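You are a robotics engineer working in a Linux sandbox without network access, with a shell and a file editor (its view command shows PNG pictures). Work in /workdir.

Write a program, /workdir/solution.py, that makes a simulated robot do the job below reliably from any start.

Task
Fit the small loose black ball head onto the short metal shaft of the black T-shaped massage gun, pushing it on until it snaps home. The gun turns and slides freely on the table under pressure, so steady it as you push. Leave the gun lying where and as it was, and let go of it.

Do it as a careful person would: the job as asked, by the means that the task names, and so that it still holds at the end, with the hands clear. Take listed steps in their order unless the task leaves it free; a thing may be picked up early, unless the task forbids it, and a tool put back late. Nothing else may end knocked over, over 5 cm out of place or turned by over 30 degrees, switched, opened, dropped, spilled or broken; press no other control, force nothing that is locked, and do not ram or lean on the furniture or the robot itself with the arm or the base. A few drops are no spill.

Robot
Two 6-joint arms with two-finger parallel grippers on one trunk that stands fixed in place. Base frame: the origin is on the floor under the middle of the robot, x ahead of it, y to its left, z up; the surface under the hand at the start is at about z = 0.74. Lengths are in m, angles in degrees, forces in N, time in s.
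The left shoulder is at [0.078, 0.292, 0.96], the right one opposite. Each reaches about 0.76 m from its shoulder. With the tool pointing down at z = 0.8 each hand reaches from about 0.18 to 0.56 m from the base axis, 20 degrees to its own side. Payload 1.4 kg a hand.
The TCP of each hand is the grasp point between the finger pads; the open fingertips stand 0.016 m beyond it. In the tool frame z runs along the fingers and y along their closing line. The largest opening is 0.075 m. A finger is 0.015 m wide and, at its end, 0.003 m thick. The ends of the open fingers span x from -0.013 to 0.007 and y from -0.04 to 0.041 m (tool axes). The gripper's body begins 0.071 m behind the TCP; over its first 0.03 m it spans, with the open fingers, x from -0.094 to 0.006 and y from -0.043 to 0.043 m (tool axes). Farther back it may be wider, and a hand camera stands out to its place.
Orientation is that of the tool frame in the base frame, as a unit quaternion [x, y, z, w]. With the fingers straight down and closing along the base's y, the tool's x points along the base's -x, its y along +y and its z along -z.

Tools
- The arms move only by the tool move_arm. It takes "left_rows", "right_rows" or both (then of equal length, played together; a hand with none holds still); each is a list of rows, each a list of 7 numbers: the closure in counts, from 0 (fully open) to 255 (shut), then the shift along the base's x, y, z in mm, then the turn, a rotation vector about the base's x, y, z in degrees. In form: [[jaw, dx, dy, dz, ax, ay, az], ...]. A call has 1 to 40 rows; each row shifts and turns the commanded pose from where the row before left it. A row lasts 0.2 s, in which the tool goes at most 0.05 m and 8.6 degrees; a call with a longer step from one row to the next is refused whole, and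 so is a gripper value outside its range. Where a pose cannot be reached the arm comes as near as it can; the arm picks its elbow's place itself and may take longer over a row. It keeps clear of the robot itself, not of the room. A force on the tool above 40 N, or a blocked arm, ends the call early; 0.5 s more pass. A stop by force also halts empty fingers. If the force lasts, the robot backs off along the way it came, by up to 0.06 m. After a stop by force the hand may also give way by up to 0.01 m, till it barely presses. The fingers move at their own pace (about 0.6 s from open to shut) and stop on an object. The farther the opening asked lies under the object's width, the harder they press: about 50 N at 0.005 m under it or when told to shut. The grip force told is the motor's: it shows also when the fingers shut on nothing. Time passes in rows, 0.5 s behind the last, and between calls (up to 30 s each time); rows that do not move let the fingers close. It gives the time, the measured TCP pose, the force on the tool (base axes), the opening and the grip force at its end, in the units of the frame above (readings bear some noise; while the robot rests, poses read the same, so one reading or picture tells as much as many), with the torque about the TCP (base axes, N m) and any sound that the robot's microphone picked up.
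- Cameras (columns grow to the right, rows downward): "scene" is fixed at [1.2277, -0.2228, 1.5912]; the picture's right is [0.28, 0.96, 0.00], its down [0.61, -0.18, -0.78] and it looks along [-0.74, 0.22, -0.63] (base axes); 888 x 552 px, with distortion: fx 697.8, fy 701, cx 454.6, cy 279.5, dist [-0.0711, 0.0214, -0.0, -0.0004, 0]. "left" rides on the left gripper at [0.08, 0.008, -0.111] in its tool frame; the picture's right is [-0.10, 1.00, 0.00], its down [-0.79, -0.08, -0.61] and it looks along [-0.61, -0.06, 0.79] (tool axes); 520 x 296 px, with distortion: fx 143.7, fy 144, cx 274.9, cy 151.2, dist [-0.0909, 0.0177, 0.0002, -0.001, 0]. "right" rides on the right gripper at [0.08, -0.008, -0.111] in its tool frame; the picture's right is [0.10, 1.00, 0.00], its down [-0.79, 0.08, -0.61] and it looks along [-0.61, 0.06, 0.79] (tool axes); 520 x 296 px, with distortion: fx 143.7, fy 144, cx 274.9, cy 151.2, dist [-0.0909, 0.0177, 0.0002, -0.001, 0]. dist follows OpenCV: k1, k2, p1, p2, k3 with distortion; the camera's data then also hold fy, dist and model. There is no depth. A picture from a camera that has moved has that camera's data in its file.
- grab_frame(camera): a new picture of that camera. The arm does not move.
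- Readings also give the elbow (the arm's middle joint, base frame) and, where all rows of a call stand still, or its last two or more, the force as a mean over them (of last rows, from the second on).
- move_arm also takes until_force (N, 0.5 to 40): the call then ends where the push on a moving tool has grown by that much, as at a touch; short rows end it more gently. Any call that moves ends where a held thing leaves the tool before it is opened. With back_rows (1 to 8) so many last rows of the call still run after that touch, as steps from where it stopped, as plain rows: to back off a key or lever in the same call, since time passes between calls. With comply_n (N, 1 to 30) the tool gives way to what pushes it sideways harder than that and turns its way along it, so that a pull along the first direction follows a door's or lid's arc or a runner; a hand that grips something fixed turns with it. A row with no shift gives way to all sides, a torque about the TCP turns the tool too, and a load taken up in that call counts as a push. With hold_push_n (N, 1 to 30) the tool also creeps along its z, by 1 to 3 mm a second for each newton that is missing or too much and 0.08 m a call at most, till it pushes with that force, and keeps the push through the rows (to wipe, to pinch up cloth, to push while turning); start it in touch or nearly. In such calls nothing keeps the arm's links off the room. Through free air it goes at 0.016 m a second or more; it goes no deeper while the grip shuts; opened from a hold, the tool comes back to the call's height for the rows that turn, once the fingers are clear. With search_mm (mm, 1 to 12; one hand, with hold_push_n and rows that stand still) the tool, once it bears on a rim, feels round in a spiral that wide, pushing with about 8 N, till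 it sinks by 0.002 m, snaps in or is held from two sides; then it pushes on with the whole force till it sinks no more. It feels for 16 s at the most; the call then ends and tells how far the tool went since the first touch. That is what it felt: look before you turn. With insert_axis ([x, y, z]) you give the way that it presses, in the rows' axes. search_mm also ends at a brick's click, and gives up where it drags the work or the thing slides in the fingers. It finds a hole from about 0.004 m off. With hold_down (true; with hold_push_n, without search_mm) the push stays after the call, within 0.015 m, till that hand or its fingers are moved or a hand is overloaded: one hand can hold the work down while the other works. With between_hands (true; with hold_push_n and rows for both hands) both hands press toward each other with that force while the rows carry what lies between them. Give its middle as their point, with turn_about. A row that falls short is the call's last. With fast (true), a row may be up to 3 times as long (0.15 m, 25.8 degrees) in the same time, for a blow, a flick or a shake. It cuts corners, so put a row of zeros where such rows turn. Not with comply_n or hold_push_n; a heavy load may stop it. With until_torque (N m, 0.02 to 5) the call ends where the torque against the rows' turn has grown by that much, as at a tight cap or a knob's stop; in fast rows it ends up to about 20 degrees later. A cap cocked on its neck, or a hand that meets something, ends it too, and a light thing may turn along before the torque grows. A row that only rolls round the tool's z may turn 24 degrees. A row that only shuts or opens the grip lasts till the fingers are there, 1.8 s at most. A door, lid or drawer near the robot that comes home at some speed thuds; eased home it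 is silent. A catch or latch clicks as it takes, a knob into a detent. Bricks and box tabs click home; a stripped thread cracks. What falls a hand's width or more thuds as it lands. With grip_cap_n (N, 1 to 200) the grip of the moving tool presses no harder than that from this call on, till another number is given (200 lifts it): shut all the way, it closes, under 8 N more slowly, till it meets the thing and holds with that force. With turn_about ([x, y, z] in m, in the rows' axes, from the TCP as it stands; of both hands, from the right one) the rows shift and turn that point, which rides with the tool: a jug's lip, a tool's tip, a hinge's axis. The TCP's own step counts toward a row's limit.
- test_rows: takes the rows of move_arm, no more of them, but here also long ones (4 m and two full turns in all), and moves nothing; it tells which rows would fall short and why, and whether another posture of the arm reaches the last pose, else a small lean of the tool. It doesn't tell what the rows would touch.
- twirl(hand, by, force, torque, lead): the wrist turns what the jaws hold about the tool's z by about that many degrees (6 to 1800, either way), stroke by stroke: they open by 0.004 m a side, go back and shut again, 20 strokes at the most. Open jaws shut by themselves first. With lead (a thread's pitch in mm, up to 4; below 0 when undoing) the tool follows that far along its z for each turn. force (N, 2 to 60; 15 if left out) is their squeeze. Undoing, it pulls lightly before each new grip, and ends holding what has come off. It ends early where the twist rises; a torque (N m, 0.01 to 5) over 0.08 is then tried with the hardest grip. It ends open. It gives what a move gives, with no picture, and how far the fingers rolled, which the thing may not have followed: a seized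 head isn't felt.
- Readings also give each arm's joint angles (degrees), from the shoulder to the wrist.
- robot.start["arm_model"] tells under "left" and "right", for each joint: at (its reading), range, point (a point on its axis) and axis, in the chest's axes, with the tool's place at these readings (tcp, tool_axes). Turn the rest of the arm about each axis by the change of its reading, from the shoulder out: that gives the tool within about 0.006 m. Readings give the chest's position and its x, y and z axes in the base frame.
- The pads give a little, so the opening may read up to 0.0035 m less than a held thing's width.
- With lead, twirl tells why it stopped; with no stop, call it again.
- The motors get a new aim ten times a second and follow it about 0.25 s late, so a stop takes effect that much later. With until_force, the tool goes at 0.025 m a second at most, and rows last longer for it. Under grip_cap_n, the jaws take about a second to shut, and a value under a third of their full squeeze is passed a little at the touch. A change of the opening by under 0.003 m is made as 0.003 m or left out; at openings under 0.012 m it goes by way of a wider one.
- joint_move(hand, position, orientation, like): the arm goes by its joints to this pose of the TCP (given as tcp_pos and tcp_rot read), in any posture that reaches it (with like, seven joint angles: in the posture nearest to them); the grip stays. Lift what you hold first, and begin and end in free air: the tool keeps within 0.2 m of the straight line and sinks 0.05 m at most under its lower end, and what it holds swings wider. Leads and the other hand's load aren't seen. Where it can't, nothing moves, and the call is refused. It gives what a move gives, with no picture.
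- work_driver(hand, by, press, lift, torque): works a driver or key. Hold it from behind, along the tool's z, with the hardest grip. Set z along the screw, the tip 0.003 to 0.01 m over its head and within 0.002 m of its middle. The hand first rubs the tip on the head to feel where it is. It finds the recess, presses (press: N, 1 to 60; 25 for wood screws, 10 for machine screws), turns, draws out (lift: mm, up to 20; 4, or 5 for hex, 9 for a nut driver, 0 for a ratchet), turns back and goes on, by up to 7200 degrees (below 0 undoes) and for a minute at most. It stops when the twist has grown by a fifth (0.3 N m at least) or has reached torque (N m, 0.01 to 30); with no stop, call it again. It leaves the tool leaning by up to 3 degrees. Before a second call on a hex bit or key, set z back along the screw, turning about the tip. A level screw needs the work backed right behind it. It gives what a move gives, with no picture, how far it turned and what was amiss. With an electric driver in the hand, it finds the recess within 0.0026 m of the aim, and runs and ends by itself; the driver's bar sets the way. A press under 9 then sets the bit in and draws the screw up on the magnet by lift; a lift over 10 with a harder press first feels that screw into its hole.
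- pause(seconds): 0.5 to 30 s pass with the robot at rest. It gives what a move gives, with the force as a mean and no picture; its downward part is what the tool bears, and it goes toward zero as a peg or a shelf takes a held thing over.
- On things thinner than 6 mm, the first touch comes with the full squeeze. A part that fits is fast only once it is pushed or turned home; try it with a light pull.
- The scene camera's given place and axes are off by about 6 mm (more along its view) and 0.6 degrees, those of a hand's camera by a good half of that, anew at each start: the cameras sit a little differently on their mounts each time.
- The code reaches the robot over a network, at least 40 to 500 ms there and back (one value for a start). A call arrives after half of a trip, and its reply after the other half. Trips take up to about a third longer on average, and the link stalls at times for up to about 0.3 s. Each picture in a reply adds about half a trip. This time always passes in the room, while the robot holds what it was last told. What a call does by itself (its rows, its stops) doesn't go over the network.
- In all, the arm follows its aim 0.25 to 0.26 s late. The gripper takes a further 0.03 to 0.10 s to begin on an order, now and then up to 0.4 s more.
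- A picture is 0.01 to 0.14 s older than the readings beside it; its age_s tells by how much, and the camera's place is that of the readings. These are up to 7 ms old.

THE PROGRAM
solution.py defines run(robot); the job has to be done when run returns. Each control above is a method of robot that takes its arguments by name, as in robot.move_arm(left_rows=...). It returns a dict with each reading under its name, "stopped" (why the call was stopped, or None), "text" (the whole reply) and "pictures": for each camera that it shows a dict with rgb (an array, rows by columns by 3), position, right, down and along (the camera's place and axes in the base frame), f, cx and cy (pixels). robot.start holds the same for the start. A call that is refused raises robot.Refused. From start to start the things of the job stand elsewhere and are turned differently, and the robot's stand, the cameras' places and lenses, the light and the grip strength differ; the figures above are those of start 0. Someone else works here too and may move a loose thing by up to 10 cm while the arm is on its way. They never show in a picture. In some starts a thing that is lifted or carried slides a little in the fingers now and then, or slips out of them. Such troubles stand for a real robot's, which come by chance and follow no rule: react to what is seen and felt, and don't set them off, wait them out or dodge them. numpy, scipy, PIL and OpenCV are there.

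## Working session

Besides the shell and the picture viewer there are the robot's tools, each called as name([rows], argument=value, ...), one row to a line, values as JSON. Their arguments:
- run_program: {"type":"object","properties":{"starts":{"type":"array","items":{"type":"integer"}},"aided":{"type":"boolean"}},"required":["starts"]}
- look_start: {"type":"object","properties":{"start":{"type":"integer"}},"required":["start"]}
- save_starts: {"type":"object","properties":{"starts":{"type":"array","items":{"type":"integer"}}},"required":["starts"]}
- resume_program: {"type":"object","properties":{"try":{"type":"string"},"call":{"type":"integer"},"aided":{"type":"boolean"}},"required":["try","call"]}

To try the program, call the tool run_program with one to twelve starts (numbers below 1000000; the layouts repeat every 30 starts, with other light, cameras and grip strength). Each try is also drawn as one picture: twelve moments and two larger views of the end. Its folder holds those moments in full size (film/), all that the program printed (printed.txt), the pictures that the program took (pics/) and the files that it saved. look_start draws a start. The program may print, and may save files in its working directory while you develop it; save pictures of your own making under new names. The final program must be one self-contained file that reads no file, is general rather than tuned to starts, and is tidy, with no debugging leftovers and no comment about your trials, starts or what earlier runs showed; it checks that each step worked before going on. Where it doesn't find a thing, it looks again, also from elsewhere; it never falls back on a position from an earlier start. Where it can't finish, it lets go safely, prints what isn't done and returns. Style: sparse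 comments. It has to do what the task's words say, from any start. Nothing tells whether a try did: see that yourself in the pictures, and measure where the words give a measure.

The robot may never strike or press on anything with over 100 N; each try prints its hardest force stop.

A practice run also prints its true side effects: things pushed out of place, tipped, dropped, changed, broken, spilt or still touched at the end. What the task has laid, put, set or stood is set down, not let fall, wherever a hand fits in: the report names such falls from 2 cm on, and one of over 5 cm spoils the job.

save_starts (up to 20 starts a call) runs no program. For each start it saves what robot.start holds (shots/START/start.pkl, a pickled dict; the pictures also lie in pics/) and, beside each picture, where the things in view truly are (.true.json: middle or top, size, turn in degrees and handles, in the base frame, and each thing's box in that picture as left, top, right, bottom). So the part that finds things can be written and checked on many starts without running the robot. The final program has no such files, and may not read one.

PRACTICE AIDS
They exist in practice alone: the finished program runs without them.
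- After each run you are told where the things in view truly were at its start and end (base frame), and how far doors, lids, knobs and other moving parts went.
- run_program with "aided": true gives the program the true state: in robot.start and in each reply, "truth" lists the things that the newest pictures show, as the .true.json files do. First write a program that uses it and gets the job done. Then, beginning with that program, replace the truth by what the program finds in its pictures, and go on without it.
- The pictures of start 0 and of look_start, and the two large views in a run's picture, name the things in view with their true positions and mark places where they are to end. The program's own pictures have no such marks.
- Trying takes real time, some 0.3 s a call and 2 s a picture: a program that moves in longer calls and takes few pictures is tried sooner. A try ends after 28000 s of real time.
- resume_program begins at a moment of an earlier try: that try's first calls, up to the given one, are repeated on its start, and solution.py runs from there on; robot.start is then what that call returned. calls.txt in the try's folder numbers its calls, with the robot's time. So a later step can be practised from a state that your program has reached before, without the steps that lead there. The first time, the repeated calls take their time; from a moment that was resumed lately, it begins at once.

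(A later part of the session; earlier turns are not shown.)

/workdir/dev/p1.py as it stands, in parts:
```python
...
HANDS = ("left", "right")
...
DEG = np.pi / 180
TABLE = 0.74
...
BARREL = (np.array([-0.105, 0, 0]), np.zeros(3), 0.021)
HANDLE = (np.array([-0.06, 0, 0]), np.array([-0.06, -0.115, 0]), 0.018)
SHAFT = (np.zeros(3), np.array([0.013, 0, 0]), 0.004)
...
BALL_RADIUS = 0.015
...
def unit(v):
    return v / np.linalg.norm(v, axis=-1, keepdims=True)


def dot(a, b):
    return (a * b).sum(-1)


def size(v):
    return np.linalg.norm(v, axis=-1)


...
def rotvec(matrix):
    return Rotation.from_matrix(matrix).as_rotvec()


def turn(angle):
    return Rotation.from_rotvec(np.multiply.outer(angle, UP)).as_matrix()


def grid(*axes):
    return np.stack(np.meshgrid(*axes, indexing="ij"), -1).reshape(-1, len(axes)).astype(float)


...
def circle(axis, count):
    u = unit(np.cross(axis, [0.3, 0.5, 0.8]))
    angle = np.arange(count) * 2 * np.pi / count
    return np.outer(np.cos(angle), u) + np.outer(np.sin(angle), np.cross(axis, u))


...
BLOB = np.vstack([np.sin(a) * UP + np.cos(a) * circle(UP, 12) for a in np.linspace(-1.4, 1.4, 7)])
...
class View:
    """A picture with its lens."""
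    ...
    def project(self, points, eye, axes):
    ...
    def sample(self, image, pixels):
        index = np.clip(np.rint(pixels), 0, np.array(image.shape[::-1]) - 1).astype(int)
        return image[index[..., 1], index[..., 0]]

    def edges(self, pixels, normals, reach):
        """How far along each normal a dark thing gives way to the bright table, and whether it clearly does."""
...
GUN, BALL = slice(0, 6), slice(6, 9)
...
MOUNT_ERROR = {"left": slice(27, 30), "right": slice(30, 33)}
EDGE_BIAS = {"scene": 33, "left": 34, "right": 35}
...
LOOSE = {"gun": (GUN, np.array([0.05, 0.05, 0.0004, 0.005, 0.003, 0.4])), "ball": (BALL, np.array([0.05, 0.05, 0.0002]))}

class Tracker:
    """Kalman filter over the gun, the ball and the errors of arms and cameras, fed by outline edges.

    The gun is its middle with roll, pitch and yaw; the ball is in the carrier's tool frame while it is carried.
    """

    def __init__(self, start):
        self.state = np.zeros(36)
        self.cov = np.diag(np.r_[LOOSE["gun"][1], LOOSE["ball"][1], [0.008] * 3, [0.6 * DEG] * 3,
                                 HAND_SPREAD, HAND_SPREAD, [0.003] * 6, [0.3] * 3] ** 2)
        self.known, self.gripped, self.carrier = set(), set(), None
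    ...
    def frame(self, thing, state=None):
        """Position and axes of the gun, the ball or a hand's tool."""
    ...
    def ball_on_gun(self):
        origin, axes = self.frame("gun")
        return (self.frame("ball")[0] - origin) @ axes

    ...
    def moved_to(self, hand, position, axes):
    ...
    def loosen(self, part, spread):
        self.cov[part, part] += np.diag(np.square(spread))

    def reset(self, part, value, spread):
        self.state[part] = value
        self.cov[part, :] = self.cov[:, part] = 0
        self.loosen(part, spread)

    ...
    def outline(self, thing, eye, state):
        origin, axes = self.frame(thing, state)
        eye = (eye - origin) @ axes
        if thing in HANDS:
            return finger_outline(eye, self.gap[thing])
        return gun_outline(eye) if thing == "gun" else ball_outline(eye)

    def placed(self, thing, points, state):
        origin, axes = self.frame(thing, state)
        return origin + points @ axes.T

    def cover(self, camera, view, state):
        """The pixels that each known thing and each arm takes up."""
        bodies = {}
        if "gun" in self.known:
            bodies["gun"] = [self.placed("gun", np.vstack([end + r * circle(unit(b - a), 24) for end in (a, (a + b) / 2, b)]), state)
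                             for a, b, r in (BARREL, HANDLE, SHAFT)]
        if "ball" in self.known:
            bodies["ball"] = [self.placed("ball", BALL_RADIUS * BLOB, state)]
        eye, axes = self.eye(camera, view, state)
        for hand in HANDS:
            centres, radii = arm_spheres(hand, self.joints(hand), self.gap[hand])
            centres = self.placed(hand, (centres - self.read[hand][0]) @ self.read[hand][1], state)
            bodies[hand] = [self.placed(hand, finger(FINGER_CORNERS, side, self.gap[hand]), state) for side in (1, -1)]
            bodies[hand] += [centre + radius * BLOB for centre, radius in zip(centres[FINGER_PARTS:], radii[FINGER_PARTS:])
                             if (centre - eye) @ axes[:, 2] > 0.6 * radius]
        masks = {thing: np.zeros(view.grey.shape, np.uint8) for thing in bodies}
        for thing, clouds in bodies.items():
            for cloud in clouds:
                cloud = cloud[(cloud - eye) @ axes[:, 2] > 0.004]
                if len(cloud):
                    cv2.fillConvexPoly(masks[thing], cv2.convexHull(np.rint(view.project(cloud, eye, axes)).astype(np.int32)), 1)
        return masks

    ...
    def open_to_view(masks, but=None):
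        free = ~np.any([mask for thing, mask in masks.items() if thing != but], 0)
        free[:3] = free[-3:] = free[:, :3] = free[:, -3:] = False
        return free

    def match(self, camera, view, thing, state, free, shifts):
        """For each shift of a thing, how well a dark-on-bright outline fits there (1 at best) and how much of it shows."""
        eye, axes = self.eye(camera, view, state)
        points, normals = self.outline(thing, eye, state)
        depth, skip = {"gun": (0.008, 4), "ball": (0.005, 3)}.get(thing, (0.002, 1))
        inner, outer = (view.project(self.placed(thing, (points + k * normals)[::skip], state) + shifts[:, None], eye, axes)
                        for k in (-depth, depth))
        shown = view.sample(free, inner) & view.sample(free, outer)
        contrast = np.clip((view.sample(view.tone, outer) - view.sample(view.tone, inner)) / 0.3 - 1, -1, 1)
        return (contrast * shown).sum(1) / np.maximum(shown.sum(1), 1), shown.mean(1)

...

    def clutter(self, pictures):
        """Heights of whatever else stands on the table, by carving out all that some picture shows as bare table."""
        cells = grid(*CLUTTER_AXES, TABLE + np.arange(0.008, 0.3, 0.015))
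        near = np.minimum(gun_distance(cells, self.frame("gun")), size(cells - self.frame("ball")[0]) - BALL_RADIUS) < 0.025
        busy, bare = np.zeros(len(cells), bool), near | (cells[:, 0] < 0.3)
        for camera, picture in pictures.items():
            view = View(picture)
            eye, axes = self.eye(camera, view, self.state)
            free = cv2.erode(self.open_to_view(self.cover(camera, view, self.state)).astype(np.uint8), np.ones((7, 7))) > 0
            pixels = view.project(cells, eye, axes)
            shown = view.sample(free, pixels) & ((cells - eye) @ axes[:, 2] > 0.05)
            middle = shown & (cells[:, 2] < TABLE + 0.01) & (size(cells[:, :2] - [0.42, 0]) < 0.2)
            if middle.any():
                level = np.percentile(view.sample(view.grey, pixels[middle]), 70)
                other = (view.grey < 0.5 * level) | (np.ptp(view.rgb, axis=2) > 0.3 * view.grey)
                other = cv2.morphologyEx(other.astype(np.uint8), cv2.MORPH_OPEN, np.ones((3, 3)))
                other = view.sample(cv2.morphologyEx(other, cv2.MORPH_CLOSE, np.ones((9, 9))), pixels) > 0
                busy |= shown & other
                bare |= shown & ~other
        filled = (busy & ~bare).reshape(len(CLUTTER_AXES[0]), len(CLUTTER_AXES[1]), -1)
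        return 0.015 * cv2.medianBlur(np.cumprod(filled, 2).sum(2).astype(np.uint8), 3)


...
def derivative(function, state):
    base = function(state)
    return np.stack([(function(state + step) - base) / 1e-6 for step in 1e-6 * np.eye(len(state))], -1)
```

```bash
cd /workdir; cut -c1-330 runs/031_start18/log.txt | sed -e "s/'stops so far[^,}]*[,}]//" | sed -n '/# fit_ball/,$p' | head -48; grep "# plan" runs/031_start18/log.txt
```

```text
# fit_ball
   23  28.5 move l8 p[ 440.4  130.5  803.8] F[ 2.8 -0.6 -1.1] g25.1 true[ 58.2   7.8  52. ] t5 
L  24 left  sh c40 g41/73 b0/0  est[67.1 -0.7 35.6] true[ 58.2   7.8  52. ] tilt5/0 dg[ 7.3 -2.8  0. ]0.6 db[  6.7   9.5 -16.5]
L  25 right sh c1 g62/87 b0/19  est[67.1 -0.7 35.6] true[ 58.2   7.8  52. ] tilt5/0 dg[ 7.2 -2.8  0. ]0.6 db[  6.7   9.5 -16.5]
L  26 scene sh c1 g69/71 b0/10  est[67.1 -0.8 35.6] true[ 58.2   7.8  52. ] tilt5/0 dg[ 7.1 -2.8  0. ]0.7 db[  6.4   9.4 -16.5]
# bring_ball [ 20.   0.  22.] [ 5.  5.  5.] ['left']
   27  30.3 move l3 p[ 456.6  117.6  799.7] F[-3.9  2.9  1.9] g25.1 true[ 36.9   3.9  47. ] t7 
   28  31.2 move l1 p[ 454.9  117.6  791.3] F[-1.9  1.6 -0.4] g25.1 true[ 38.4   5.3  38. ] t8 
L  29 left  sh c38 g44/56 b0/0  est[42.4 -2.1 15.8] true[ 38.4   5.3  38. ] tilt8/0 dg[ 6.3 -1.7  0.2]0.6 db[  8.4   6.4 -22. ]
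   30  32.3 move l1 p[ 446.9  119.5  795. ] F[ 0.9  0.4 -2.3] g25.1 true[ 44.1   9.4  40. ] t10 
L  31 left  sh c6 g25/36 b0/0  est[ 50.2   2.1  17.4] true[ 44.1   9.4  40. ] tilt10/0 dg[ 6.4 -1.9  0.3]0.6 db[  7.    7.6 -22.3]
# bring_ball [ 16.   0.   2.] [ 3.  3.  3.] ('left', 'right', 'scene')
   32  33.5 move l2 p[ 453.8  116.1  783.8] F[ 0.4 -0.4  1.6] g25.7 true[ 37.    8.1  29. ] t9 
   33  34.2 move l1 p[ 457.   114.   783.4] F[ 3.8 -0.3 -0.1] g27.9 true[ 34.1   6.8  29. ] t7 
   34  35.0 move l1 p[ 453.3  116.6  778.9] F[-0.1 -0.6  1.1] g27.9 true[ 38.4   6.7  25. ] t8 
L  35 left  ss c5 g16/22 b10/19  est[ 43.    0.4   2.9] true[ 38.4   6.7  25. ] tilt8/0 dg[ 6.4 -1.7  0.3]0.6 db[  7.2   5.8 -21.8]
L  36 right sh c1 g58/84 b0/17  est[ 43.    0.4   3. ] true[ 38.4   6.7  25. ] tilt8/0 dg[ 6.4 -1.7  0.2]0.6 db[  7.2   5.8 -21.8]
L  37 scene sh c0 g69/71 b0/21  est[ 43.    0.3   3. ] true[ 38.4   6.7  25. ] tilt8/0 dg[ 6.4 -1.7  0.2]0.6 db[  7.2   5.8 -21.9]
# bring_ball [ 4.  0.  0.] [ 2.   0.9  0.9] ('left', 'right', 'scene')
   38  36.4 move l1 p[ 459.9  112.5  774.9] F[-4.9  2.2  1.7] g27.9 true[ 30.6   6.1  21. ] t9 
   39  37.2 move l1 p[ 460.9  110.6  776. ] F[-0.8  1.2  0. ] g27.9 true[ 28.5   5.4  21. ] t9 
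L  40 left  sh c4 g17/23 b8/19  est[33.  -0.8  0.8] true[ 28.5   5.4  21. ] tilt9/0 dg[ 6.3 -1.7  0.1]0.7 db[  7.1   5.7 -20.1]
L  41 right sh c0 g53/80 b0/12  est[33.  -0.8  0.9] true[ 28.5   5.4  21. ] tilt9/0 dg[ 6.3 -1.7  0.1]0.7 db[  7.1   5.7 -20. ]
L  42 scene sh c0 g70/71 b0/17  est[33.  -0.9  0.9] true[ 28.5   5.4  21. ] tilt9/0 dg[ 6.3 -1.7  0.1]0.7 db[  7.1   5.7 -20. ]
   43  38.5 move l1 p[ 465.9  106.1  778.6] F[ 1.1  0.8  1.9] g27.9 true[ 22.1   6.3  24. ] t7 
   44  39.4 move l1 p[ 463.8  106.3  775.8] F[ 3.3 -2.   1.2] g27.9 true[ 23.6   7.7  21. ] t7 
# press 3.0
   45  41.2 move l6 p[ 474.1   97.1  782. ] F[-2.4  2.   1. ] g27.9 r6 p[ 550.5   73.2  762.7] F[-7.  -4.   4.8] g36.6 true[ 11.7   5.5  30. ] t4 
L  46 left  sh c10 g23/43 b0/0  est[ 13.2   1.5   9.9] true[ 11.7   5.5  30. ] tilt4/1 dg[ 6.2  0.2  0.9]-0.1 db[  8.    4.3 -19.1]
L  47 right sh c10 g50/76 b0/0  est[ 12.1   1.2   9.7] true[ 11.7   5.5  30. ] tilt4/1 dg[ 4.5  1.2  0.9]-0.0 db[  7.3   4.7 -19.4]
# press -4.0
   48  44.4 move l11 p[ 441.   119.6  760.1] F[-0.6 -0.3  1.8] g27.9 r11 p[ 554.3   69.4  762.6] F[-1.5  1.   6.3] g36.6 true[ 49.5  13.3   6. ] t12 
L  49 left  ss c6 g12/12 b27/27  est[ 52.1   7.7 -15.5] true[ 49.5  13.3   6. ] tilt12/1 dg[ 4.7  1.4  1. ]-0.1 db[  6.5   7.2 -20.3]
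L  50 right sh c22 g61/87 b0/21  est[ 55.1   8.7 -15.2] true[ 49.5  13.3   6. ] tilt12/1 dg[ 7.4 -1.1  0.8]-0.3 db[  6.3   6.1 -20.2]
   51  46.4 move r5 p[ 553.6   70.7  764. ] F[ 5.5  2.1  1.9] g36.6 true[ 49.5  13.3   5. ] t12 
# bring_ball [ 4.  0.  0.] [ 2.   0.9  0.9] ('left', 'right', 'scene')
   52  47.7 move l3 p[ 461.1  114.4  771.5] F[ 2.8 -1.8  0.2] g27.9 true[ 31.5   3.4  17. ] t9 
   53  48.5 move l1 p[ 463.9  112.   773.9] F[-4.1  0.8  0. ] g27.9 true[ 27.9   2.8  20. ] t8 
   54  49.3 move l1 p[ 464.2  111.6  774.3] F[-2.2  1.6 -0.1] g27.9 true[ 27.9   2.8  20. ] t8 
   55  50.1 move l1 p[ 465.   111.1  775.4] F[-2.4  2.5  0.6] g27.9 true[ 27.2   2.1  21. ] t9 
L  56 left  sh c6 g17/23 b8/17  est[31.8 -1.4  2.7] true[ 27.2   2.1  21. ] tilt9/0 dg[ 7.2 -1.1 -0.2]-0.3 db[  6.4   4.7 -18.5]
L  57 right sh c40 g55/80 b0/8  est[31.4 -1.4  2.6] true[ 27.2   2.1  21. ] tilt9/0 dg[ 6.9 -0.7 -0. ]-0.3 db[  6.4   5.  -18.4]
L  58 scene sh c2 g68/69 b0/6  est[31.3 -1.8  2.7] true[ 27.2   2.1  21. ] tilt9/0 dg[ 6.1 -0.5  0.1]-0.2 db[  5.9   5.3 -18.2]
   59  51.4 move l1 p[ 465.   109.5  775.8] F[ 0.8 -0.9  1. ] g27.9 true[ 25.1   2.9  21. ] t8 
   60  52.2 move l1 p[ 462.1  110.8  772.9] F[ 0.3  0.   1.1] g27.9 true[ 28.6   3.5  19. ] t8 
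L  61 left  sh c1 g17/22 b4/19  est[ 33.2   0.2   0.4] true[ 28.6   3.5  19. ] tilt8/0 dg[ 6.1 -0.5  0.1]-0.2 db[  5.1   5.  -18.5]
L  62 right sh c2 g55/80 b0/12  est[ 33.2   0.2   0.5] true[ 28.6   3.5  19. ] tilt8/0 dg[ 6.1 -0.5  0.1]-0.2 db[  5.1   5.1 -18.4]
L  63 scene sh c7 g68/70 b0/10  est[ 38.1   1.3   2.1] true[ 28.6   3.5  19. ] tilt8/0 dg[ 6.7 -0.9  0.1]-0.1 db[  1.3   7.2 -16.8]
# plan 2.25 carrier left hold [-61.7 -38.3] 100/40/12 fit 12/45/0 pick 120/45/0 ap36  0.2s
# plan 2.25 carrier left hold [-61.7 -38.3] 100/40/12 fit 12/45/0 pick 120/45/0 ap35  0.0s
```

```bash
cd /workdir; cut -c1-230 runs/031_start4/log.txt | sed -n '/# hold_gun/,$p' | grep -v "^ " | head -36; cat dev/sheet.py
```

```text
# hold_gun
# plan 2.22 carrier right hold [-94.   0.] 0/-10/0 fit 360/45/1 pick 210/45/1 ap27  0.0s
# close_in left gun [ 0.  0.  6.] [ 2.5  1.5  2.5]
L  23 left  sh c1 g89/100 b0/0 l100/100 ['gun'] est[  74.4  226.8   40.7] true[  78.5  222.3   45. ] tilt2/1 dg[ 0.5 -1.1 -0. ]-0.1 db[ 5.6 -2.2  0.1]
# locate gun
L  25 scene ms c2 b31/31  est[  75.3  226.7   41.4] true[  78.5  222.3   45. ] tilt2/1 dg[ 0.5 -1.2 -0. ]-0.0 db[ 4.8 -2.5  0.9]
L  26 left  sh c0 g86/100 b0/0 l100/100  est[  75.4  226.6   41.4] true[  78.5  222.3   45. ] tilt2/1 dg[ 0.5 -1.2 -0. ]-0.0 db[ 4.9 -2.5  0.9]
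L  27 right ss c2 g92/100 b38/46  est[  78.   224.7   40.5] true[  78.5  222.3   45. ] tilt2/1 dg[ 4.  -0.8  0.3]-0.3 db[ 3.9 -1.9  0.9]
# plan 2.10 carrier right hold [-95.   -0.8] 3/-20/-8 fit 30/45/1 pick 210/45/1 ap44  0.0s
# close_in left gun [ 0.  0.  6.] [ 2.5  1.5  2.5]
L  29 left  sm c8 g92/100 b8/38 l100/100  est[  78.6  224.1   40.1] true[  78.5  222.3   45. ] tilt2/1 dg[ 3.4 -1.4  0.3]-0.0 db[ 3.6 -2.1  0.7]
L  31 left  sh c3 g86/100 b0/0 l88/100  est[  78.6  224.3   40.5] true[  78.5  222.3   45. ] tilt2/1 dg[ 3.1 -1.4  0.3]-0.0 db[ 3.5 -2.4  0.9]
L  34 left  sh c1 g83/99 b0/0 l80/100  est[  78.3  224.3   40.7] true[  78.5  222.3   46. ] tilt2/1 dg[ 3.  -1.5  0.3]-0.0 db[ 3.6 -2.2  0.1]
L  36 left  sh c1 g77/86 b0/0  est[  77.8  224.3   41.4] true[  78.5  222.3   46. ] tilt2/1 dg[ 3.  -1.5 -0.2]-0.1 db[ 3.7 -2.1  0.2]
# fit_ball
L  38 left  sh c0 g77/86 b0/0  est[ 54.2   4.4  47.8] true[ 52.6  10.4  44. ] tilt6/1 dg[ 3.  -1.5 -0.2]-0.1 db[-2.1  3.7  3.4]
L  39 right ss c7 g31/60 b10/21  est[51.6 -0.4 52.4] true[ 52.6  10.4  44. ] tilt6/1 dg[ 3.1 -2.9 -0.4]0.1 db[-2.4  7.8  7.8]
L  40 scene sh c0 g30/45 b0/12  est[51.6 -0.4 52.4] true[ 52.6  10.4  44. ] tilt6/1 dg[ 3.  -3.  -0.4]0.0 db[-2.4  7.7  7.8]
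# bring_ball [ 20.   0.  22.] [ 5.  5.  5.] ['right']
L  42 right ms c1 g14/36 b21/33  est[47.9 -4.  23.4] true[ 49.2   6.6  16. ] tilt4/1 dg[ 3.1 -2.9 -0.4]0.0 db[-1.6  7.2  6.7]
# bring_ball [ 16.   0.   2.] [ 3.  3.  3.] ('left', 'right', 'scene')
L  44 left  sh c0 g78/86 b0/0  est[ 45.1   1.3   0.8] true[46.5 11.8 -6. ] tilt3/1 dg[ 3.1 -3.  -0.4]0.0 db[-1.1  6.7  6.2]
L  45 right ss c2 g17/33 b25/25  est[44.3  1.2 -0. ] true[46.5 11.8 -6. ] tilt3/1 dg[ 2.9 -3.  -0.4]0.0 db[-0.6  7.2  5.5]
L  46 scene sh c0 g31/44 b0/17  est[44.3  1.2 -0. ] true[46.5 11.8 -6. ] tilt3/1 dg[ 2.9 -3.  -0.4]-0.0 db[-0.6  7.2  5.4]
# bring_ball [ 4.  0.  0.] [ 2.   0.9  0.9] ('left', 'right', 'scene')
L  52 left  sh c3 g75/86 b4/21  est[ 36.3   1.1   3.3] true[31.7 12.5 -5. ] tilt4/1 dg[ 3.5 -2.5 -0.4]-0.0 db[-6.3  4.9  7.7]
L  53 right ss c8 g17/32 b23/23  est[39.8  0.7 -2.4] true[31.7 12.5 -5. ] tilt4/1 dg[ 4.  -2.2 -0.4]-0.0 db[-9.   3.6  2. ]
L  54 scene sh c0 g23/42 b0/2  est[39.8  0.8 -2.4] true[31.7 12.5 -5. ] tilt4/1 dg[ 4.  -2.3 -0.4]-0.1 db[-9.   3.6  1.9]
L  63 left  sh c1 g74/86 b6/17  est[33.   0.3 -0.4] true[26.6  9.7 -3. ] tilt2/1 dg[ 3.8 -2.2 -0.4]-0.0 db[-6.6  2.6  2. ]
L  64 right ss c0 g15/33 b25/25  est[32.6 -0.3  0.2] true[26.6  9.7 -3. ] tilt2/1 dg[ 3.8 -2.2 -0.4]-0.0 db[-6.5  3.2  2.6]
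L  65 scene sh c0 g22/39 b0/0  est[32.6 -0.3  0.2] true[26.6  9.7 -3. ] tilt2/1 dg[ 3.8 -2.2 -0.4]-0.0 db[-6.6  3.2  2.6]
# press 3.0
L  70 left  sh c0 g74/86 b6/21  est[ 29.1   1.9   0.5] true[25.7 10.2 -2. ] tilt9/1 dg[ 3.7 -2.4 -0.5]-0.0 db[-3.5  3.   1.9]
L  71 right ss c7 g15/27 b17/17  est[29.6  2.5 -2.2] true[25.7 10.2 -2. ] tilt9/1 dg[ 3.6 -2.2 -0.1]-0.2 db[-3.7  2.5 -0.4]
# press 12.0
# press 0
import sys,cv2,numpy as np,glob,os
# sheet.py run [cols] [scale] names...
d=glob.glob(f'/workdir/runs/{sys.argv[1]}*')[0]+'/pics/'; cols=int(sys.argv[2]); sc=float(sys.argv[3])
names=sys.argv[4:] or ['']
fs=[f for n in names for f in sorted(glob.glob(d+f'*{n}*.png' if not n[:1].isdigit() else d+f'{n}*.png'))]
ims=[]
for f in fs:
    im=cv2.imread(f); im=cv2.resize(im,(int(520*sc),int(296*sc)),interpolation=cv2.INTER_AREA if im.shape[1]>520*sc else cv2.INTER_CUBIC)
    im=np.clip((im/255.)**.75*290,0,255).astype(np.uint8)
    cv2.putText(im,os.path.basename(f)[:-4],(3,16),0,.55,(0,0,255),2); ims.append(im)
while len(ims)%cols: ims.append(ims[0]*0)
cv2.imwrite('/workdir/dev/v.png',np.vstack([np.hstack(ims[i:i+cols]) for i in range(0,len(ims),cols)]))
```

```bash
cd /workdir; ls runs/031_start26/pics | head -40 | tr '\n' ' '; grep "# plan" runs/031_start{0,1,26}/log.txt runs/030*/log.txt; sed -n '/# fit_ball/,$p' runs/031_start26/log.txt | grep "^L" | cut -c1-200 | head -12
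```

```text
000_left.json 000_left.png 000_right.json 000_right.png 000_scene.json 000_scene.png 004_left.json 004_left.png 006_left.json 006_left.png 016_left.json 016_left.png 026_left.json 026_left.png 036_left.json 036_left.png 046_left.json 046_left.png 057_left.json 057_left.png 060_left.json 060_left.png 062_left.json 062_left.png 066_left.json 066_left.png 070_right.json 070_right.png 072_right.json 072_right.png 074_right.json 074_right.png 076_right.json 076_right.png 079_left.json 079_left.png 080_right.json 080_right.png 081_scene.json 081_scene.png runs/031_start0/log.txt:# plan 3.23 carrier left hold [-61.7 -92.1] 259/45/-11 fit 168/30/0 pick 160/30/0 ap39  0.2s
runs/031_start0/log.txt:# plan 3.00 carrier left hold [-61.7 -92.1] 259/45/-11 fit 172/30/0 pick 160/30/0 ap37  0.0s
runs/031_start1/log.txt:# plan 0.65 carrier right hold [-96.    0.8] 176/30/-7 fit 180/-30/0 pick 100/-30/0 ap51  0.2s
runs/031_start1/log.txt:# plan 0.65 carrier right hold [-96.    0.8] 176/30/-7 fit 178/-30/-1 pick 100/-30/-1 ap51  0.0s
runs/031_start26/log.txt:# plan 2.11 carrier left hold [-60. -61.] 90/-30/0 fit 165/20/-8 pick 147/20/-8 ap43  0.2s
runs/031_start26/log.txt:# plan 1.98 carrier left hold [-60. -61.] 90/-30/0 fit 159/23/-6 pick 147/23/-6 ap39  0.0s
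runs/030_start15/log.txt:# plan 0.16 carrier right hold [-60.8 -43. ] 89/-10/8 fit 174/-30/0 pick 110/-30/0 ap48  0.2s
runs/030_start15/log.txt:# plan 0.19 carrier right hold [-60.8 -43. ] 89/-10/8 fit 170/-30/-0 pick 110/-30/-0 ap48  0.0s
runs/030_start15/log.txt:# plan 0.25 carrier right hold [-60.8 -43. ] 89/-10/8 fit 176/-30/-0 pick 110/-30/-0 ap47  0.0s
L  69 left  ss c2 g41/51 b31/42  est[ 53.6   3.4  52.4] true[ 54.1   2.4  52. ] tilt1/1 dg[-0.7 -0.   0. ]0.5 db[-1.3  0.2  0.6]
L  70 right ss c1 g47/72 b15/27  est[ 54.1   3.2  52.2] true[ 54.1   2.4  52. ] tilt1/1 dg[-0.7 -0.1  0.1]0.4 db[-1.  -0.1  0.6]
L  71 scene hs c6 g9/30 b23/38  est[ 54.4   3.3  52. ] true[ 54.1   2.4  52. ] tilt1/1 dg[ 1.2 -0.3 -0.5]-0.2 db[ 1.4 -0.5 -0.4]
L  73 left  ss c1 g33/41 b33/44  est[51.  -0.8 25. ] true[50.4 -1.  25. ] tilt2/1 dg[ 1.1 -0.2 -0.4]-0.2 db[ 1.7 -0.5 -0.4]
L  75 left  ss c6 g31/44 b33/42  est[ 44.3   0.7   2.5] true[ 43.7   1.2   2. ] tilt2/1 dg[ 0.9 -0.4 -0.5]-0.1 db[ 1.6 -0.8  0. ]
L  76 right ss c0 g47/72 b15/17  est[ 44.2   0.7   2.4] true[ 43.7   1.2   2. ] tilt2/1 dg[ 0.9 -0.3 -0.5]-0.1 db[ 1.4 -0.9 -0. ]
L  77 scene hs c0 g9/16 b42/54  est[ 44.3   0.7   2.4] true[ 43.7   1.2   2. ] tilt2/1 dg[ 0.8 -0.3 -0.5]0.0 db[ 1.4 -0.7 -0.1]
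L  86 left  ss c2 g28/44 b25/27  est[ 29.    0.7   0.1] true[28.3 -0.2  0. ] tilt2/1 dg[ 0.8 -1.3 -0.6]0.0 db[ 1.4 -0.3 -0.5]
L  87 right sh c4 g45/72 b2/2  est[ 29.    0.6   0.1] true[28.3 -0.2  0. ] tilt2/1 dg[ 0.6 -1.2 -0.6]0.1 db[ 1.2 -0.2 -0.5]
L  88 scene hs c0 g3/6 b35/38  est[ 29.    0.7   0.1] true[28.3 -0.2  0. ] tilt2/1 dg[ 0.6 -1.1 -0.5]0.1 db[ 1.2 -0.1 -0.4]
L  95 left  ss c13 g26/43 b25/27  est[ 30.    0.3   0.1] true[28.3 -0.2  0. ] tilt1/1 dg[-0.2 -1.  -0.5]0.1 db[ 1.4 -0.1 -0.4]
L  96 right sh c7 g43/70 b0/0  est[ 29.8   0.5   0.1] true[28.3 -0.2  0. ] tilt1/1 dg[ 0.1 -1.  -0.5]0.0 db[ 1.5 -0.1 -0.4]
```

```bash
cd /workdir; python3 dev/sheet.py 031_start26 3 1 079 080 081 083 085 086 087 2>&1; ls runs/031_start26/pics/*.png | sed 's/.*pics.//' | tr '\n' ' '
```

```text
000_left.png 000_right.png 000_scene.png 004_left.png 006_left.png 016_left.png 026_left.png 036_left.png 046_left.png 057_left.png 060_left.png 062_left.png 066_left.png 070_right.png 072_right.png 074_right.png 076_right.png 079_left.png 080_right.png 081_scene.png 083_left.png 085_left.png 086_right.png 087_scene.png 097_left.png 098_right.png 099_scene.png 106_left.png 107_right.png 109_scene.png 111_left.png 112_right.png 118_left.png 119_right.png 123_left.png 124_right.png 128_left.png 129_right.png 130_scene.png 
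```

View /workdir/dev/v.png

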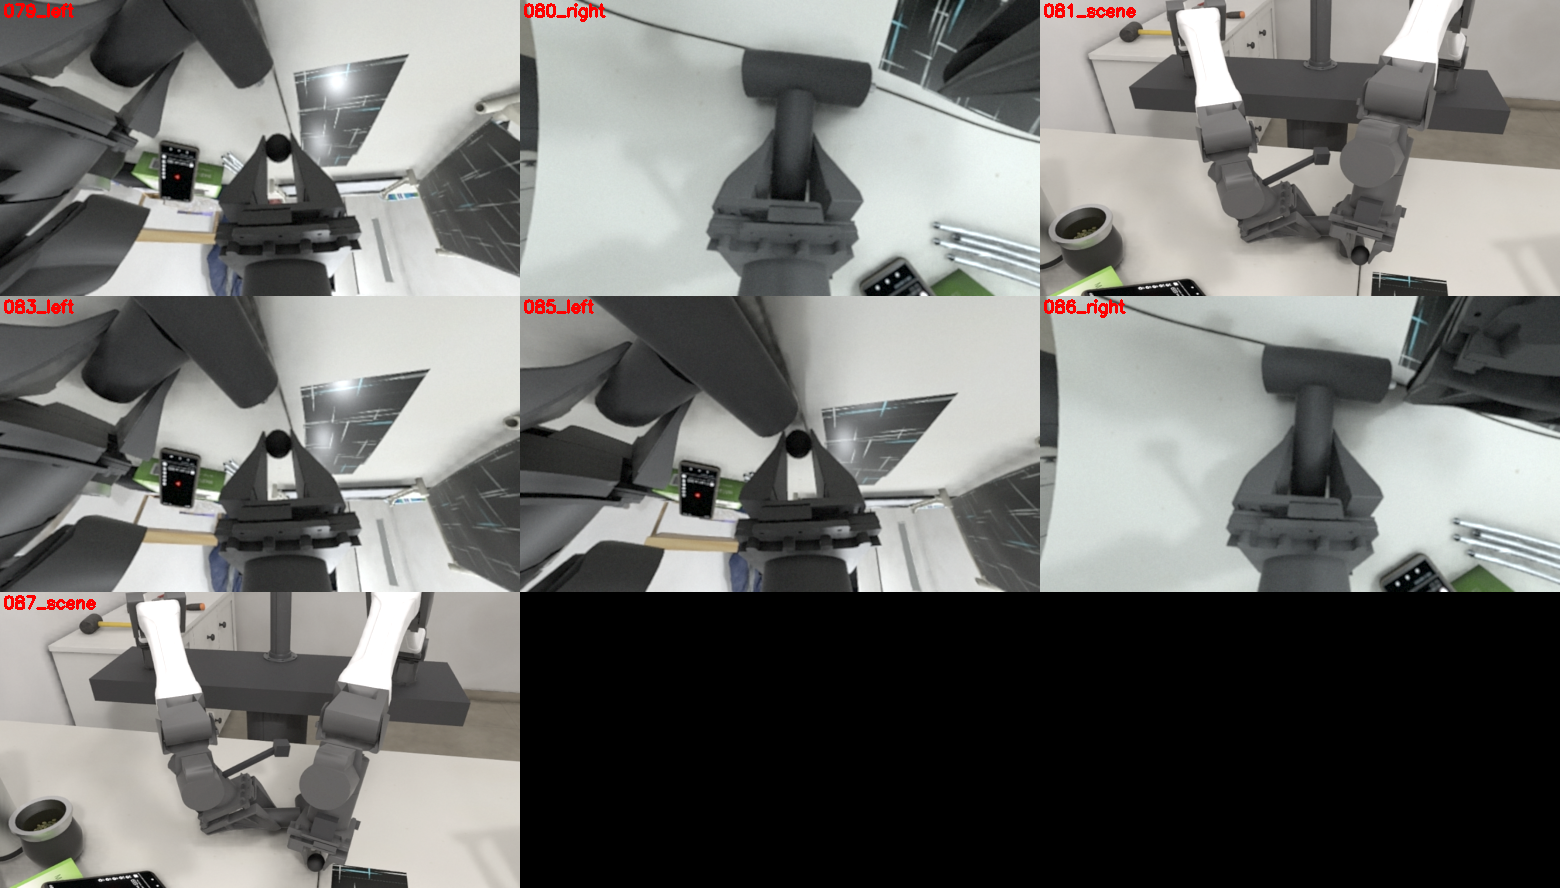

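```bash
cd /workdir; cp dev/p1.py dev/old_p1.py; cp dev/p2.py dev/old_p2.py; cp dev/p3.py dev/old_p3.py
cat > dev/replay.py <<'E'
"""replay.py [-v] RUNGLOB... : feed recorded events to the tracker in p1.py"""
import sys,pickle,glob,time,os,numpy as np
os.environ['OMP_NUM_THREADS']='1'
exec(open(os.environ.get('P1','/workdir/dev/p1.py')).read())
np.set_printoptions(precision=1,suppress=True,linewidth=250,sign=' ')
_fit=Tracker.fit
def fit(s,*a):
    r=_fit(s,*a); s.last=r[2:]; return r
Tracker.fit=fit
V='-v' in sys.argv; N=[int(a[2:]) for a in sys.argv if a.startswith('-n')]
for d in [d for p in sys.argv[1:] if p[0]!='-' for d in sorted(glob.glob(f'/workdir/runs/{p}'))]:
    st,EV=pickle.load(open(d+'/events.pkl','rb')); k=Tracker(st); E=[]; t0=time.time(); miss=0; ns=0
    for name,a,T,n,g in EV:
        if N and n>N[0]: break
        if name=='follow' and n==0: continue
        if name in('see','follow'): k.gripped=set(g)
        k.last=(0,{}); r=getattr(k,name)(*a)
        if name=='see' and 'massage gun' in T and 'ball head' in T:
            gn,b=T['massage gun'],T['ball head']; G=turn(gn['yaw']*DEG); t=np.array(gn['centre'])+G@[.046,.047,.001]
            true=(np.array(b['centre'])-t)@G*1000; e=k.ball_on_gun()*1000-true; f=k.frame('gun'); ns+=1
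            miss+=sum(v=='missing' for v in r.values())
            if k.carrier==a[0] and size(true-[28,0,0])<30 and 'gun' in g: E.append(e)
            if V: print(f"{n:3d} {a[0][:5]:5s} {r['gun'][0]}{r['ball'][0]} c{k.last[0]:.0f}",' '.join(f'{t[0]}{v[0]*100:.0f}/{v[1]*100:.0f}' for t,v in k.last[1].items()),f'true{true} err{e} dg{(f[0]-t)*1000}{np.degrees(rotvec(f[1]@G.T))[2]:.1f}')
    E=np.array(E).reshape(-1,3)
    print(os.path.basename(d),f'n{len(E)} missing{miss}',*(['mean',E.mean(0),'max',abs(E).max(0)] if len(E) else []),f'{(time.time()-t0)/ns:.2f}s')
E
P1=dev/old_p1.py python3 dev/replay.py -n75 '030*' '031*'
```

```text
030_start15 n7 missing4 mean [ 0.7 -0.5 -0.5] max [ 1.3  1.   1.3] 0.11s
031_start0 n6 missing4 mean [ 1.5 -0.3  1.5] max [ 2.5  1.2  2.6] 0.13s
031_start1 n5 missing2 mean [ 0.6 -0.5  0.7] max [ 0.9  0.7  1.2] 0.11s
031_start18 n7 missing3 mean [  5.6  -4.2 -18.8] max [  9.7   6.3  22.1] 0.11s
031_start22 n0 missing3 0.29s
031_start26 n1 missing2 mean [ 0.6 -0.4  0.5] max [ 0.6  0.4  0.5] 0.17s
031_start4 n5 missing3 mean [  2.9 -10.1   3.8] max [  8.1  11.7   7.4] 0.12s
031_start7 n0 missing0 0.30s
031_start8 n0 missing8 0.16s
```

```bash
cd /workdir; python3 - <<'E'
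s=open('dev/p1.py').read()
a=s.index('    def match(self'); b=s.index('    def clutter(self')
new='''    def match(self, camera, view, thing, state, free, shifts, depth):
        """For each shift of a thing, how well a dark-on-bright outline fits there (1 at best) and how much of it shows."""
        eye, axes = self.eye(camera, view, state)
        points, normals = self.outline(thing, eye, state)
        skip = 3 if thing in LOOSE else 1
        inner, outer = (view.project(self.placed(thing, (points + k * normals)[::skip], state) + shifts[:, None], eye, axes)
                        for k in (-depth, depth))
        shown = view.sample(free, inner) & view.sample(free, outer)
        contrast = np.clip((view.sample(view.tone, outer) - view.sample(view.tone, inner)) / 0.3 - 1, -1, 1)
        return (contrast * shown).sum(1) / np.maximum(shown.sum(1), 1), shown.mean(1)

    def search(self, camera, view, thing, state, free, shifts, turns, depth, least):
        """The state with a thing shifted and turned to where at least a share `least` of it fits best, and that fit."""
        best, found = 0, (None, 0)
        frame = self.frame(self.carrier, state)[1] if thing == "ball" and self.carrier else np.eye(3)
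        for angle in turns if thing == "gun" else [0]:
            trial = state.copy()
            trial[5] += angle
            fit, shown = self.match(camera, view, thing, trial, free, shifts, depth)
            score = np.where((fit > 0.55) & (shown > least), fit * np.sqrt(shown), 0)
            score -= 0.08 * size(shifts) / size(shifts).max() + 0.02 * abs(angle) / max(turns)
            if score.max() > best:
                best, found = score.max(), (trial, fit[score.argmax()])
                trial[LOOSE[thing][0]][:3] += shifts[score.argmax()] @ frame
        return found

    def find(self, camera, view, thing, state, free):
        """The state with a thing put about where the picture shows it, or None."""
        near = NEARBY, np.array([0, -4, 4]) * DEG, 0.004, 0.12
        known, part = thing in self.known, LOOSE[thing][0]
        found, fit = self.search(camera, view, thing, state, free, *near) if known else (None, 0)
        if fit > 0.85 or thing in self.gripped:
            return found
        lying, middle = state.copy(), state[part][:2] if known else (0.45, 0.05)
        lying[part] = [*middle, TABLE + 0.0203, 0.02, 0, state[5]] if thing == "gun" else [*middle, TABLE + BALL_RADIUS]
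        step, span, swing = (0.008 if thing == "gun" else 0.004), (0.14 if known else 0.3), (40 if known else 180)
        shifts = grid(np.arange(-span, span, step), 1.2 * np.arange(-span, span, step), [0])
        rough, _ = self.search(camera, view, thing, lying, free, shifts, np.arange(-swing, swing + 1, 10) * DEG, step + 0.001, 0.45)
        elsewhere, better = (None, 0) if rough is None else self.search(camera, view, thing, rough, free, *near)
        return elsewhere if better > max(fit, 0.65) else found

    def calibrate(self, hand, picture):
        """Find how a hand's camera sits from the open fingers in its picture."""
        view, state = View(picture), self.state.copy()
        shifts = grid(*[np.arange(-0.009, 0.0091, 0.001)] * 3)
        free = self.open_to_view(self.cover(hand, view, state), hand)
        fit, _ = self.match(hand, view, hand, state, free, shifts @ self.frame(hand)[1].T, 0.002)
        state[MOUNT_ERROR[hand]] -= shifts[(fit - 10 * size(shifts)).argmax()]
        self.state, self.cov = self.fit(hand, view, [hand], state, 3)[:2]

    def fit(self, camera, view, things, state, reach):
        """Refine a state against the edges; also gives its clash with the belief and how much of each outline was found and shows."""
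        prior = np.linalg.inv(self.cov)
        for stage, reach in enumerate(np.geomspace(reach, 1.5, 5)):
            if stage in (0, 2):
                masks = self.cover(camera, view, state)
                free = {thing: self.open_to_view(masks, thing) for thing in things}
            eye = self.eye(camera, view, state)
            outlines = {thing: self.outline(thing, eye[0], state) for thing in things}

            def pixels(state, out=0.0):
                points = [self.placed(thing, points + out * normals, state) for thing, (points, normals) in outlines.items()]
                return view.project(np.vstack(points), *self.eye(camera, view, state))
            at = pixels(state)
            millimetre = pixels(state, 0.001) - at + 1e-9
            normals, blur = unit(millimetre), np.hypot(0.45, 0.2 * size(millimetre))
            at = at + state[EDGE_BIAS[camera]] * normals
            offset, clear = view.edges(at, normals, reach)
            owner = np.concatenate([[thing] * len(outlines[thing][0]) for thing in things])
            shown = np.zeros(len(at), bool)
            for thing in things:
                shown |= (owner == thing) & np.all([view.sample(free[thing], at + k * normals) for k in (-2, 1, 4)], 0)
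            slope = derivative(lambda state: dot(pixels(state), normals) + state[EDGE_BIAS[camera]], state)
            step = np.zeros(len(state))
            for scale in np.geomspace(reach, max(reach / 4, 0.4), 4):
                weight = (clear & shown) / (1 + ((offset - slope @ step) / (2 * blur * scale)) ** 2) ** 2 / blur ** 2
                information = prior + slope.T @ (slope * weight[:, None])
                step = np.linalg.solve(information, slope.T @ (weight * offset) - prior @ (state - self.state))
            state = state + step
        good = clear & shown & (abs(offset - slope @ step) < 1.8 * blur)
        found = {thing: (good[owner == thing].mean(), shown[owner == thing].mean()) for thing in things}
        return state, np.linalg.inv(information), (state - self.state) @ prior @ (state - self.state), found

    def see(self, camera, picture):
        """Take in a picture; tells for the gun and the ball whether each is "seen", "missing" or "hidden"."""
        view = View(picture)
        if camera in HANDS:
            axes = view.axes @ self.mount[camera][1].T
            self.moved_to(camera, view.position - axes @ self.mount[camera][0], axes)
        self.loosen(GUN, [0.0001] * 3 + [0.001] * 3)
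        self.loosen(BALL, [0.0006, 0.0001, 0.0006] if camera == self.carrier else [0.0001] * 3)
        guess, things, report = self.state.copy(), [], {}
        for thing in LOOSE:
            free = self.open_to_view(self.cover(camera, view, guess), thing)
            fit, shown = self.match(camera, view, thing, guess, free, np.zeros((1, 3)), 0.004)
            report[thing] = "missing" if shown[0] > 0.3 and fit[0] < 0 else "hidden"
            found = self.find(camera, view, thing, guess, free)
            if found is not None:
                guess = found
                things.append(thing)
        fingers = [camera] if camera in HANDS and self.gap[camera] > 0.07 else []
        belief = self.state, self.cov
        anew = [thing for thing in things if thing not in self.known]
        while things:
            self.state, self.cov = belief[0].copy(), belief[1].copy()
            for thing in anew:
                self.reset(LOOSE[thing][0], guess[LOOSE[thing][0]], LOOSE[thing][1])
            state, cov, clash, found = self.fit(camera, view, things + fingers, guess, 6)
            movable = [thing for thing in things if thing not in self.gripped and thing not in anew]
            poor = [thing for thing in things if found[thing][0] < max(0.08, (0.6 if thing in anew else 0.45) * found[thing][1])]
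            if clash > 35 and movable:
                anew.append(max(movable, key=lambda thing: size((guess - belief[0])[LOOSE[thing][0]][:2])))
            elif poor:
                things.remove(poor[0])
                guess[LOOSE[poor[0]][0]] = belief[0][LOOSE[poor[0]][0]]
                anew = [thing for thing in things if thing not in self.known]
            else:
                belief = state, cov
                break
        self.state, self.cov = belief
        self.known.update(things)
        return {thing: "seen" if thing in things else report[thing] for thing in LOOSE}

'''
s=s[:a]+new+s[b:]
s=s.replace('''        bodies = {}
        if "gun" in self.known:
            bodies["gun"] = [self.placed("gun", np.vstack([end + r * circle(unit(b - a), 24) for end in (a, (a + b) / 2, b)]), state)
                             for a, b, r in (BARREL, HANDLE, SHAFT)]
        if "ball" in self.known:
            bodies["ball"] = [self.placed("ball", BALL_RADIUS * BLOB, state)]
''','''        bodies = {"ball": [self.placed("ball", BALL_RADIUS * BLOB, state)], "gun": [
            self.placed("gun", np.vstack([end + r * circle(unit(b - a), 24) for end in (a, (a + b) / 2, b)]), state)
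            for a, b, r in (BARREL, HANDLE, SHAFT)]}
''')
s=s.replace('''

class Tracker:''','''
NEARBY = grid(*[np.arange(-0.015, 0.0151, 0.003)] * 2, np.arange(-0.012, 0.0121, 0.004))


class Tracker:''')
open('dev/p1.py','w').write(s)
E
python3 dev/replay.py -n75 '030*' '031*'; cat dev/t1.py
```

```text
030_start15 n7 missing4 mean [ 1.  -0.4 -0.7] max [ 1.4  0.9  2.3] 0.15s
031_start0 n6 missing0 mean [ 1.1 -0.1  0.9] max [ 2.4  1.   1.6] 0.16s
031_start1 n5 missing0 mean [ 0.5 -0.4  0.5] max [ 0.8  0.6  1.5] 0.15s
031_start18 n7 missing1 mean [-0.5 -0.5  1.4] max [ 1.2  1.3  2. ] 0.15s
031_start22 n0 missing0 0.37s
031_start26 n1 missing1 mean [ 1.8 -1.  -0.1] max [ 1.8  1.   0.1] 0.20s
031_start4 n5 missing0 mean [ 0.2 -1.  -0.5] max [ 0.6  4.7  1.1] 0.16s
031_start7 n0 missing0 0.40s
031_start8 n0 missing1 0.24s
import sys,pickle,json,time; sys.path.insert(0,'dev')
from p1 import *
import kin
np.set_printoptions(precision=1,suppress=True,linewidth=200)
q=np.array([.3,.5,1.5,.4,.3,-.7]); print(abs(kin.fk('left',q)[0]-forward('left',q)[0]).max(),abs(inverse('left',*forward('left',q))-q).max())
ims=[]
for s in map(int,sys.argv[1:]) if sys.argv[1:] else range(30):
    d=pickle.load(open(f'shots/{s}/start.pkl','rb')); T={x['name']:x for x in json.load(open(f'shots/{s}/pics/000_scene.true.json'))['things']}
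    g=T['massage gun']; G=turn(g['yaw']*DEG); t=np.array(g['centre'])+G@[.046,.047,.001]; b=np.array(T['ball head']['centre'])
    t0=time.time(); k=Tracker(d); o=f'{s:2d}'
    for h in HANDS: k.calibrate(h,d['pictures'][h])
    for c in('scene','left','right'):
        r=k.see(c,d['pictures'][c]); o+=f" {r['gun'][0]}{r['ball'][0]}{k.last[0]:3.0f}"
    f=k.frame('gun'); print(o,'gun',(f[0]-t)*1000,f"{np.degrees(rotvec(f[1]@G.T))[2]:.1f}",'ball',(k.frame('ball')[0]-b)*1000,'L',k.state[15:18]*1000,k.state[18:21]/DEG,'R',k.state[21:24]*1000,k.state[24:27]/DEG,'m',k.state[27:33]*1000,np.round(k.state[33:]*10),f'{time.time()-t0:.0f}s')
    pickle.dump((k,k.clutter(d['pictures']),T),open(f'dev/trk{s}.pkl','wb'))
```

```bash
cd /workdir; python3 - <<'E'
s=open('dev/t1.py').read()
s=s.replace('''{k.last[0]:3.0f}"''','"').replace(""",'L',k.state[15:18]*1000,k.state[18:21]/DEG,'R',k.state[21:24]*1000,k.state[24:27]/DEG,'m',k.state[27:33]*1000,np.round(k.state[33:]*10)""",""",'rel',(k.ball_on_gun()-(b-t)@G)*1000""")
open('dev/t1.py','w').write(s)
E
export OMP_NUM_THREADS=1; (python3 dev/t1.py $(seq 0 14) > /tmp/a.txt &  python3 dev/t1.py $(seq 15 29) > /tmp/b.txt; wait); cat /tmp/a.txt /tmp/b.txt | tr -s ' '; python3 dev/replay.py -v -n66 '031*start4' | tail -14
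```

```text
0.0 4.440892098500626e-16
 0 ss ss ss gun [ 0.2 -1.8 0.1] -0.3 ball [ 0.3 -1.8 0. ] rel [ 1.5 -1.3 6.5] 3s
 1 ss ss ss gun [-0.1 -2.1 -0. ] 0.1 ball [ 0.1 -2.5 -0. ] rel [ 0.3 -0.1 1.5] 3s
 2 ss ss ss gun [-1.7 4.1 4. ] -0.3 ball [-3.1 3.9 0.1] rel [ 0. -0.4 3.2] 3s
 3 ss ss ss gun [ 1.4 -2.1 0.1] -0.2 ball [ 1.9 -2.6 -0. ] rel [0.6 0.7 1.9] 3s
 4 ss ss ss gun [ 7.8 -2.7 3.1] 0.4 ball [ 6.6 -2.9 0.1] rel [ 2.3 -1.1 -4.4] 3s
 5 ss ss ss gun [0.5 1.8 0.1] -0.1 ball [-0.1 1.8 0. ] rel [-0.2 0.1 4.2] 3s
 6 ss ss ss gun [ 1.2 -3.3 -0.1] 0.2 ball [ 0.6 -3.3 0. ] rel [ 0.4 -1.1 -1.1] 3s
 7 ss ss ss gun [-2.3 0.8 -0. ] -0.0 ball [-1.7 0.9 0. ] rel [-0.7 -0.5 -2.8] 4s
 8 ss ss ss gun [6.6 4. 3.9] -0.6 ball [2.7 4.4 0. ] rel [ 2.5 -2.3 -0.1] 4s
 9 ss ss ss gun [ 1.5 0.8 -3.8] 1.0 ball [ 1.7 2.7 -0. ] rel [-2.5 -3.1 4.6] 4s
10 ss ss ss gun [-1.7 0.5 -4. ] -0.4 ball [-2.8 1.3 -0.1] rel [1. 0.1 6.6] 4s
11 ss ss ss gun [5.2 4.2 7.9] 0.4 ball [4.4 5.4 0.1] rel [ 0. 2.7 -3.8] 4s
12 ss ss ss gun [ 4.5 5.4 11.5] -0.3 ball [11. 2.6 0. ] rel [ -7.8 1.8 -14.1] 4s
13 ss ss ss gun [3.9 0.4 3.3] 0.4 ball [ 2.1 -0.4 0.1] rel [ 2. -2.3 -3.9] 4s
14 ss ss ss gun [-0.7 5.1 3.7] -0.1 ball [-0.1 7.1 0. ] rel [-1.4 1.4 -1.8] 4s
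0.0 4.440892098500626e-16
15 ss ss ss gun [2.7 2.2 7.8] 0.6 ball [ 6.1 2.6 -0. ] rel [ 0.9 2. -6.3] 3s
16 ss ss ss gun [1. 8. 7.3] 0.3 ball [-0.3 8.3 0.1] rel [ 1.4 2. -7.7] 3s
17 ss ss ss gun [-4.6 4. 3.9] 0.6 ball [-3. 4.7 0.1] rel [-0.9 0.3 2.5] 3s
18 ss ss ss gun [6.2 0.7 3.5] 0.3 ball [5.7 0.4 0.1] rel [ 0.7 1.1 -5. ] 3s
19 ss ss ms gun [0.8 3.1 7.3] 0.5 ball [-2.7 -0.3 0.1] rel [ 1.2 6.5 -8.1] 3s
20 ss ss ss gun [-0.9 -3.7 0. ] 0.5 ball [-0.4 -2.7 -0. ] rel [-1. 1.4 4.1] 4s
21 ss ss ss gun [-6. 2.4 -0.1] -0.5 ball [-4.3 2.1 -0. ] rel [1.2 3.5 1.3] 3s
22 ss ss ss gun [-3.3 -1.6 0.2] 0.0 ball [-2.1 -0.8 -0. ] rel [-0.8 1. 1. ] 3s
23 ss ss ss gun [ 1.9 -5.2 -3.8] 0.3 ball [ 4. -6.1 -0.1] rel [-1.9 0.3 2.3] 3s
24 ss ss ss gun [-1.1 -1.9 -0.1] 0.2 ball [ 1.7 -2.2 -0. ] rel [1.8 0.2 6. ] 3s
25 ss ss ss gun [-3.3 -2.3 -0. ] -0.4 ball [-3.3 -3.7 -0. ] rel [-0.9 -0.2 -0.4] 4s
26 ss ss ss gun [11.7 4.7 8. ] 1.1 ball [11.8 1.6 0.2] rel [-4.4 -0.6 -0.1] 4s
27 ss ms hs gun [ 8.6 -2.6 11.9] 0.2 ball [ 0.3 -3.1 0. ] rel [-1.1 -9.1 -7.2] 4s
28 ss ss ss gun [ 8.7 10.9 11.4] 0.1 ball [ 4.4 13.6 0.2] rel [-3.7 -4.1 -5.8] 4s
29 ss ss ss gun [ 3.5 -0.2 0. ] -0.2 ball [ 4. -0.2 -0. ] rel [ 1.4 -0.2 4.8] 4s
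 38 left  sh c0 g77/86 true[ 52.6  10.4  44. ] err[ 3.2 -4.3  3.3] dg[ 3.9  1.2  0.4]-0.1
 39 right ss c3 g42/57 b15/19 true[ 52.6  10.4  44. ] err[-0.2  1.   0.2] dg[ 2.7  1.9  0.5]-0.1
 40 scene ss c11 g31/45 b15/15 true[ 52.6  10.4  44. ] err[ 0.3  1.3  0.3] dg[ 2.2  0.2  0.9]0.0
 42 right ss c2 g22/34 b21/33 true[ 49.2   6.6  16. ] err[-0.   0.7  0.4] dg[ 2.3  0.2  0.9]0.0
 44 left  ss c0 g78/86 b12/12 true[46.5 11.8 -6. ] err[ 0.2  0.6  0. ] dg[ 2.4  0.2  0.8]0.0
 45 right ss c0 g22/30 b25/25 true[46.5 11.8 -6. ] err[ 0.1  0.2  0.1] dg[ 2.4  0.2  0.9]0.0
 46 scene ss c0 g31/46 b15/15 true[46.5 11.8 -6. ] err[ 0.1  0.4  0. ] dg[ 2.3  0.1  0.8]0.0
 52 left  ss c1 g75/85 b8/15 true[31.7 12.5 -5. ] err[-0.4 -4.5 -0.7] dg[ 2.2 -0.2  0.8]0.1
 53 right ss c2 g17/25 b23/23 true[31.7 12.5 -5. ] err[-0.4 -4.7 -1. ] dg[ 2.2 -0.2  0.8]0.1
 54 scene sh c0 g25/42 true[31.7 12.5 -5. ] err[-0.4 -4.7 -1. ] dg[ 2.2 -0.2  0.8]0.1
 63 left  ss c4 g74/85 b8/12 true[26.6  9.7 -3. ] err[ 0.1  0.  -0. ] dg[ 2.   0.2  0.8]0.1
 64 right ss c2 g24/27 b21/21 true[26.6  9.7 -3. ] err[ 0.5 -0.4 -0.8] dg[ 2.1  0.3  0.8]0.1
 65 scene sh c0 g24/40 true[26.6  9.7 -3. ] err[ 0.5 -0.4 -0.8] dg[ 2.   0.3  0.8]0.1
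031_start4 n4 missing0 mean [ 0.1 -1.  -0.3] max [ 0.5  4.7  1. ] 0.22s
```

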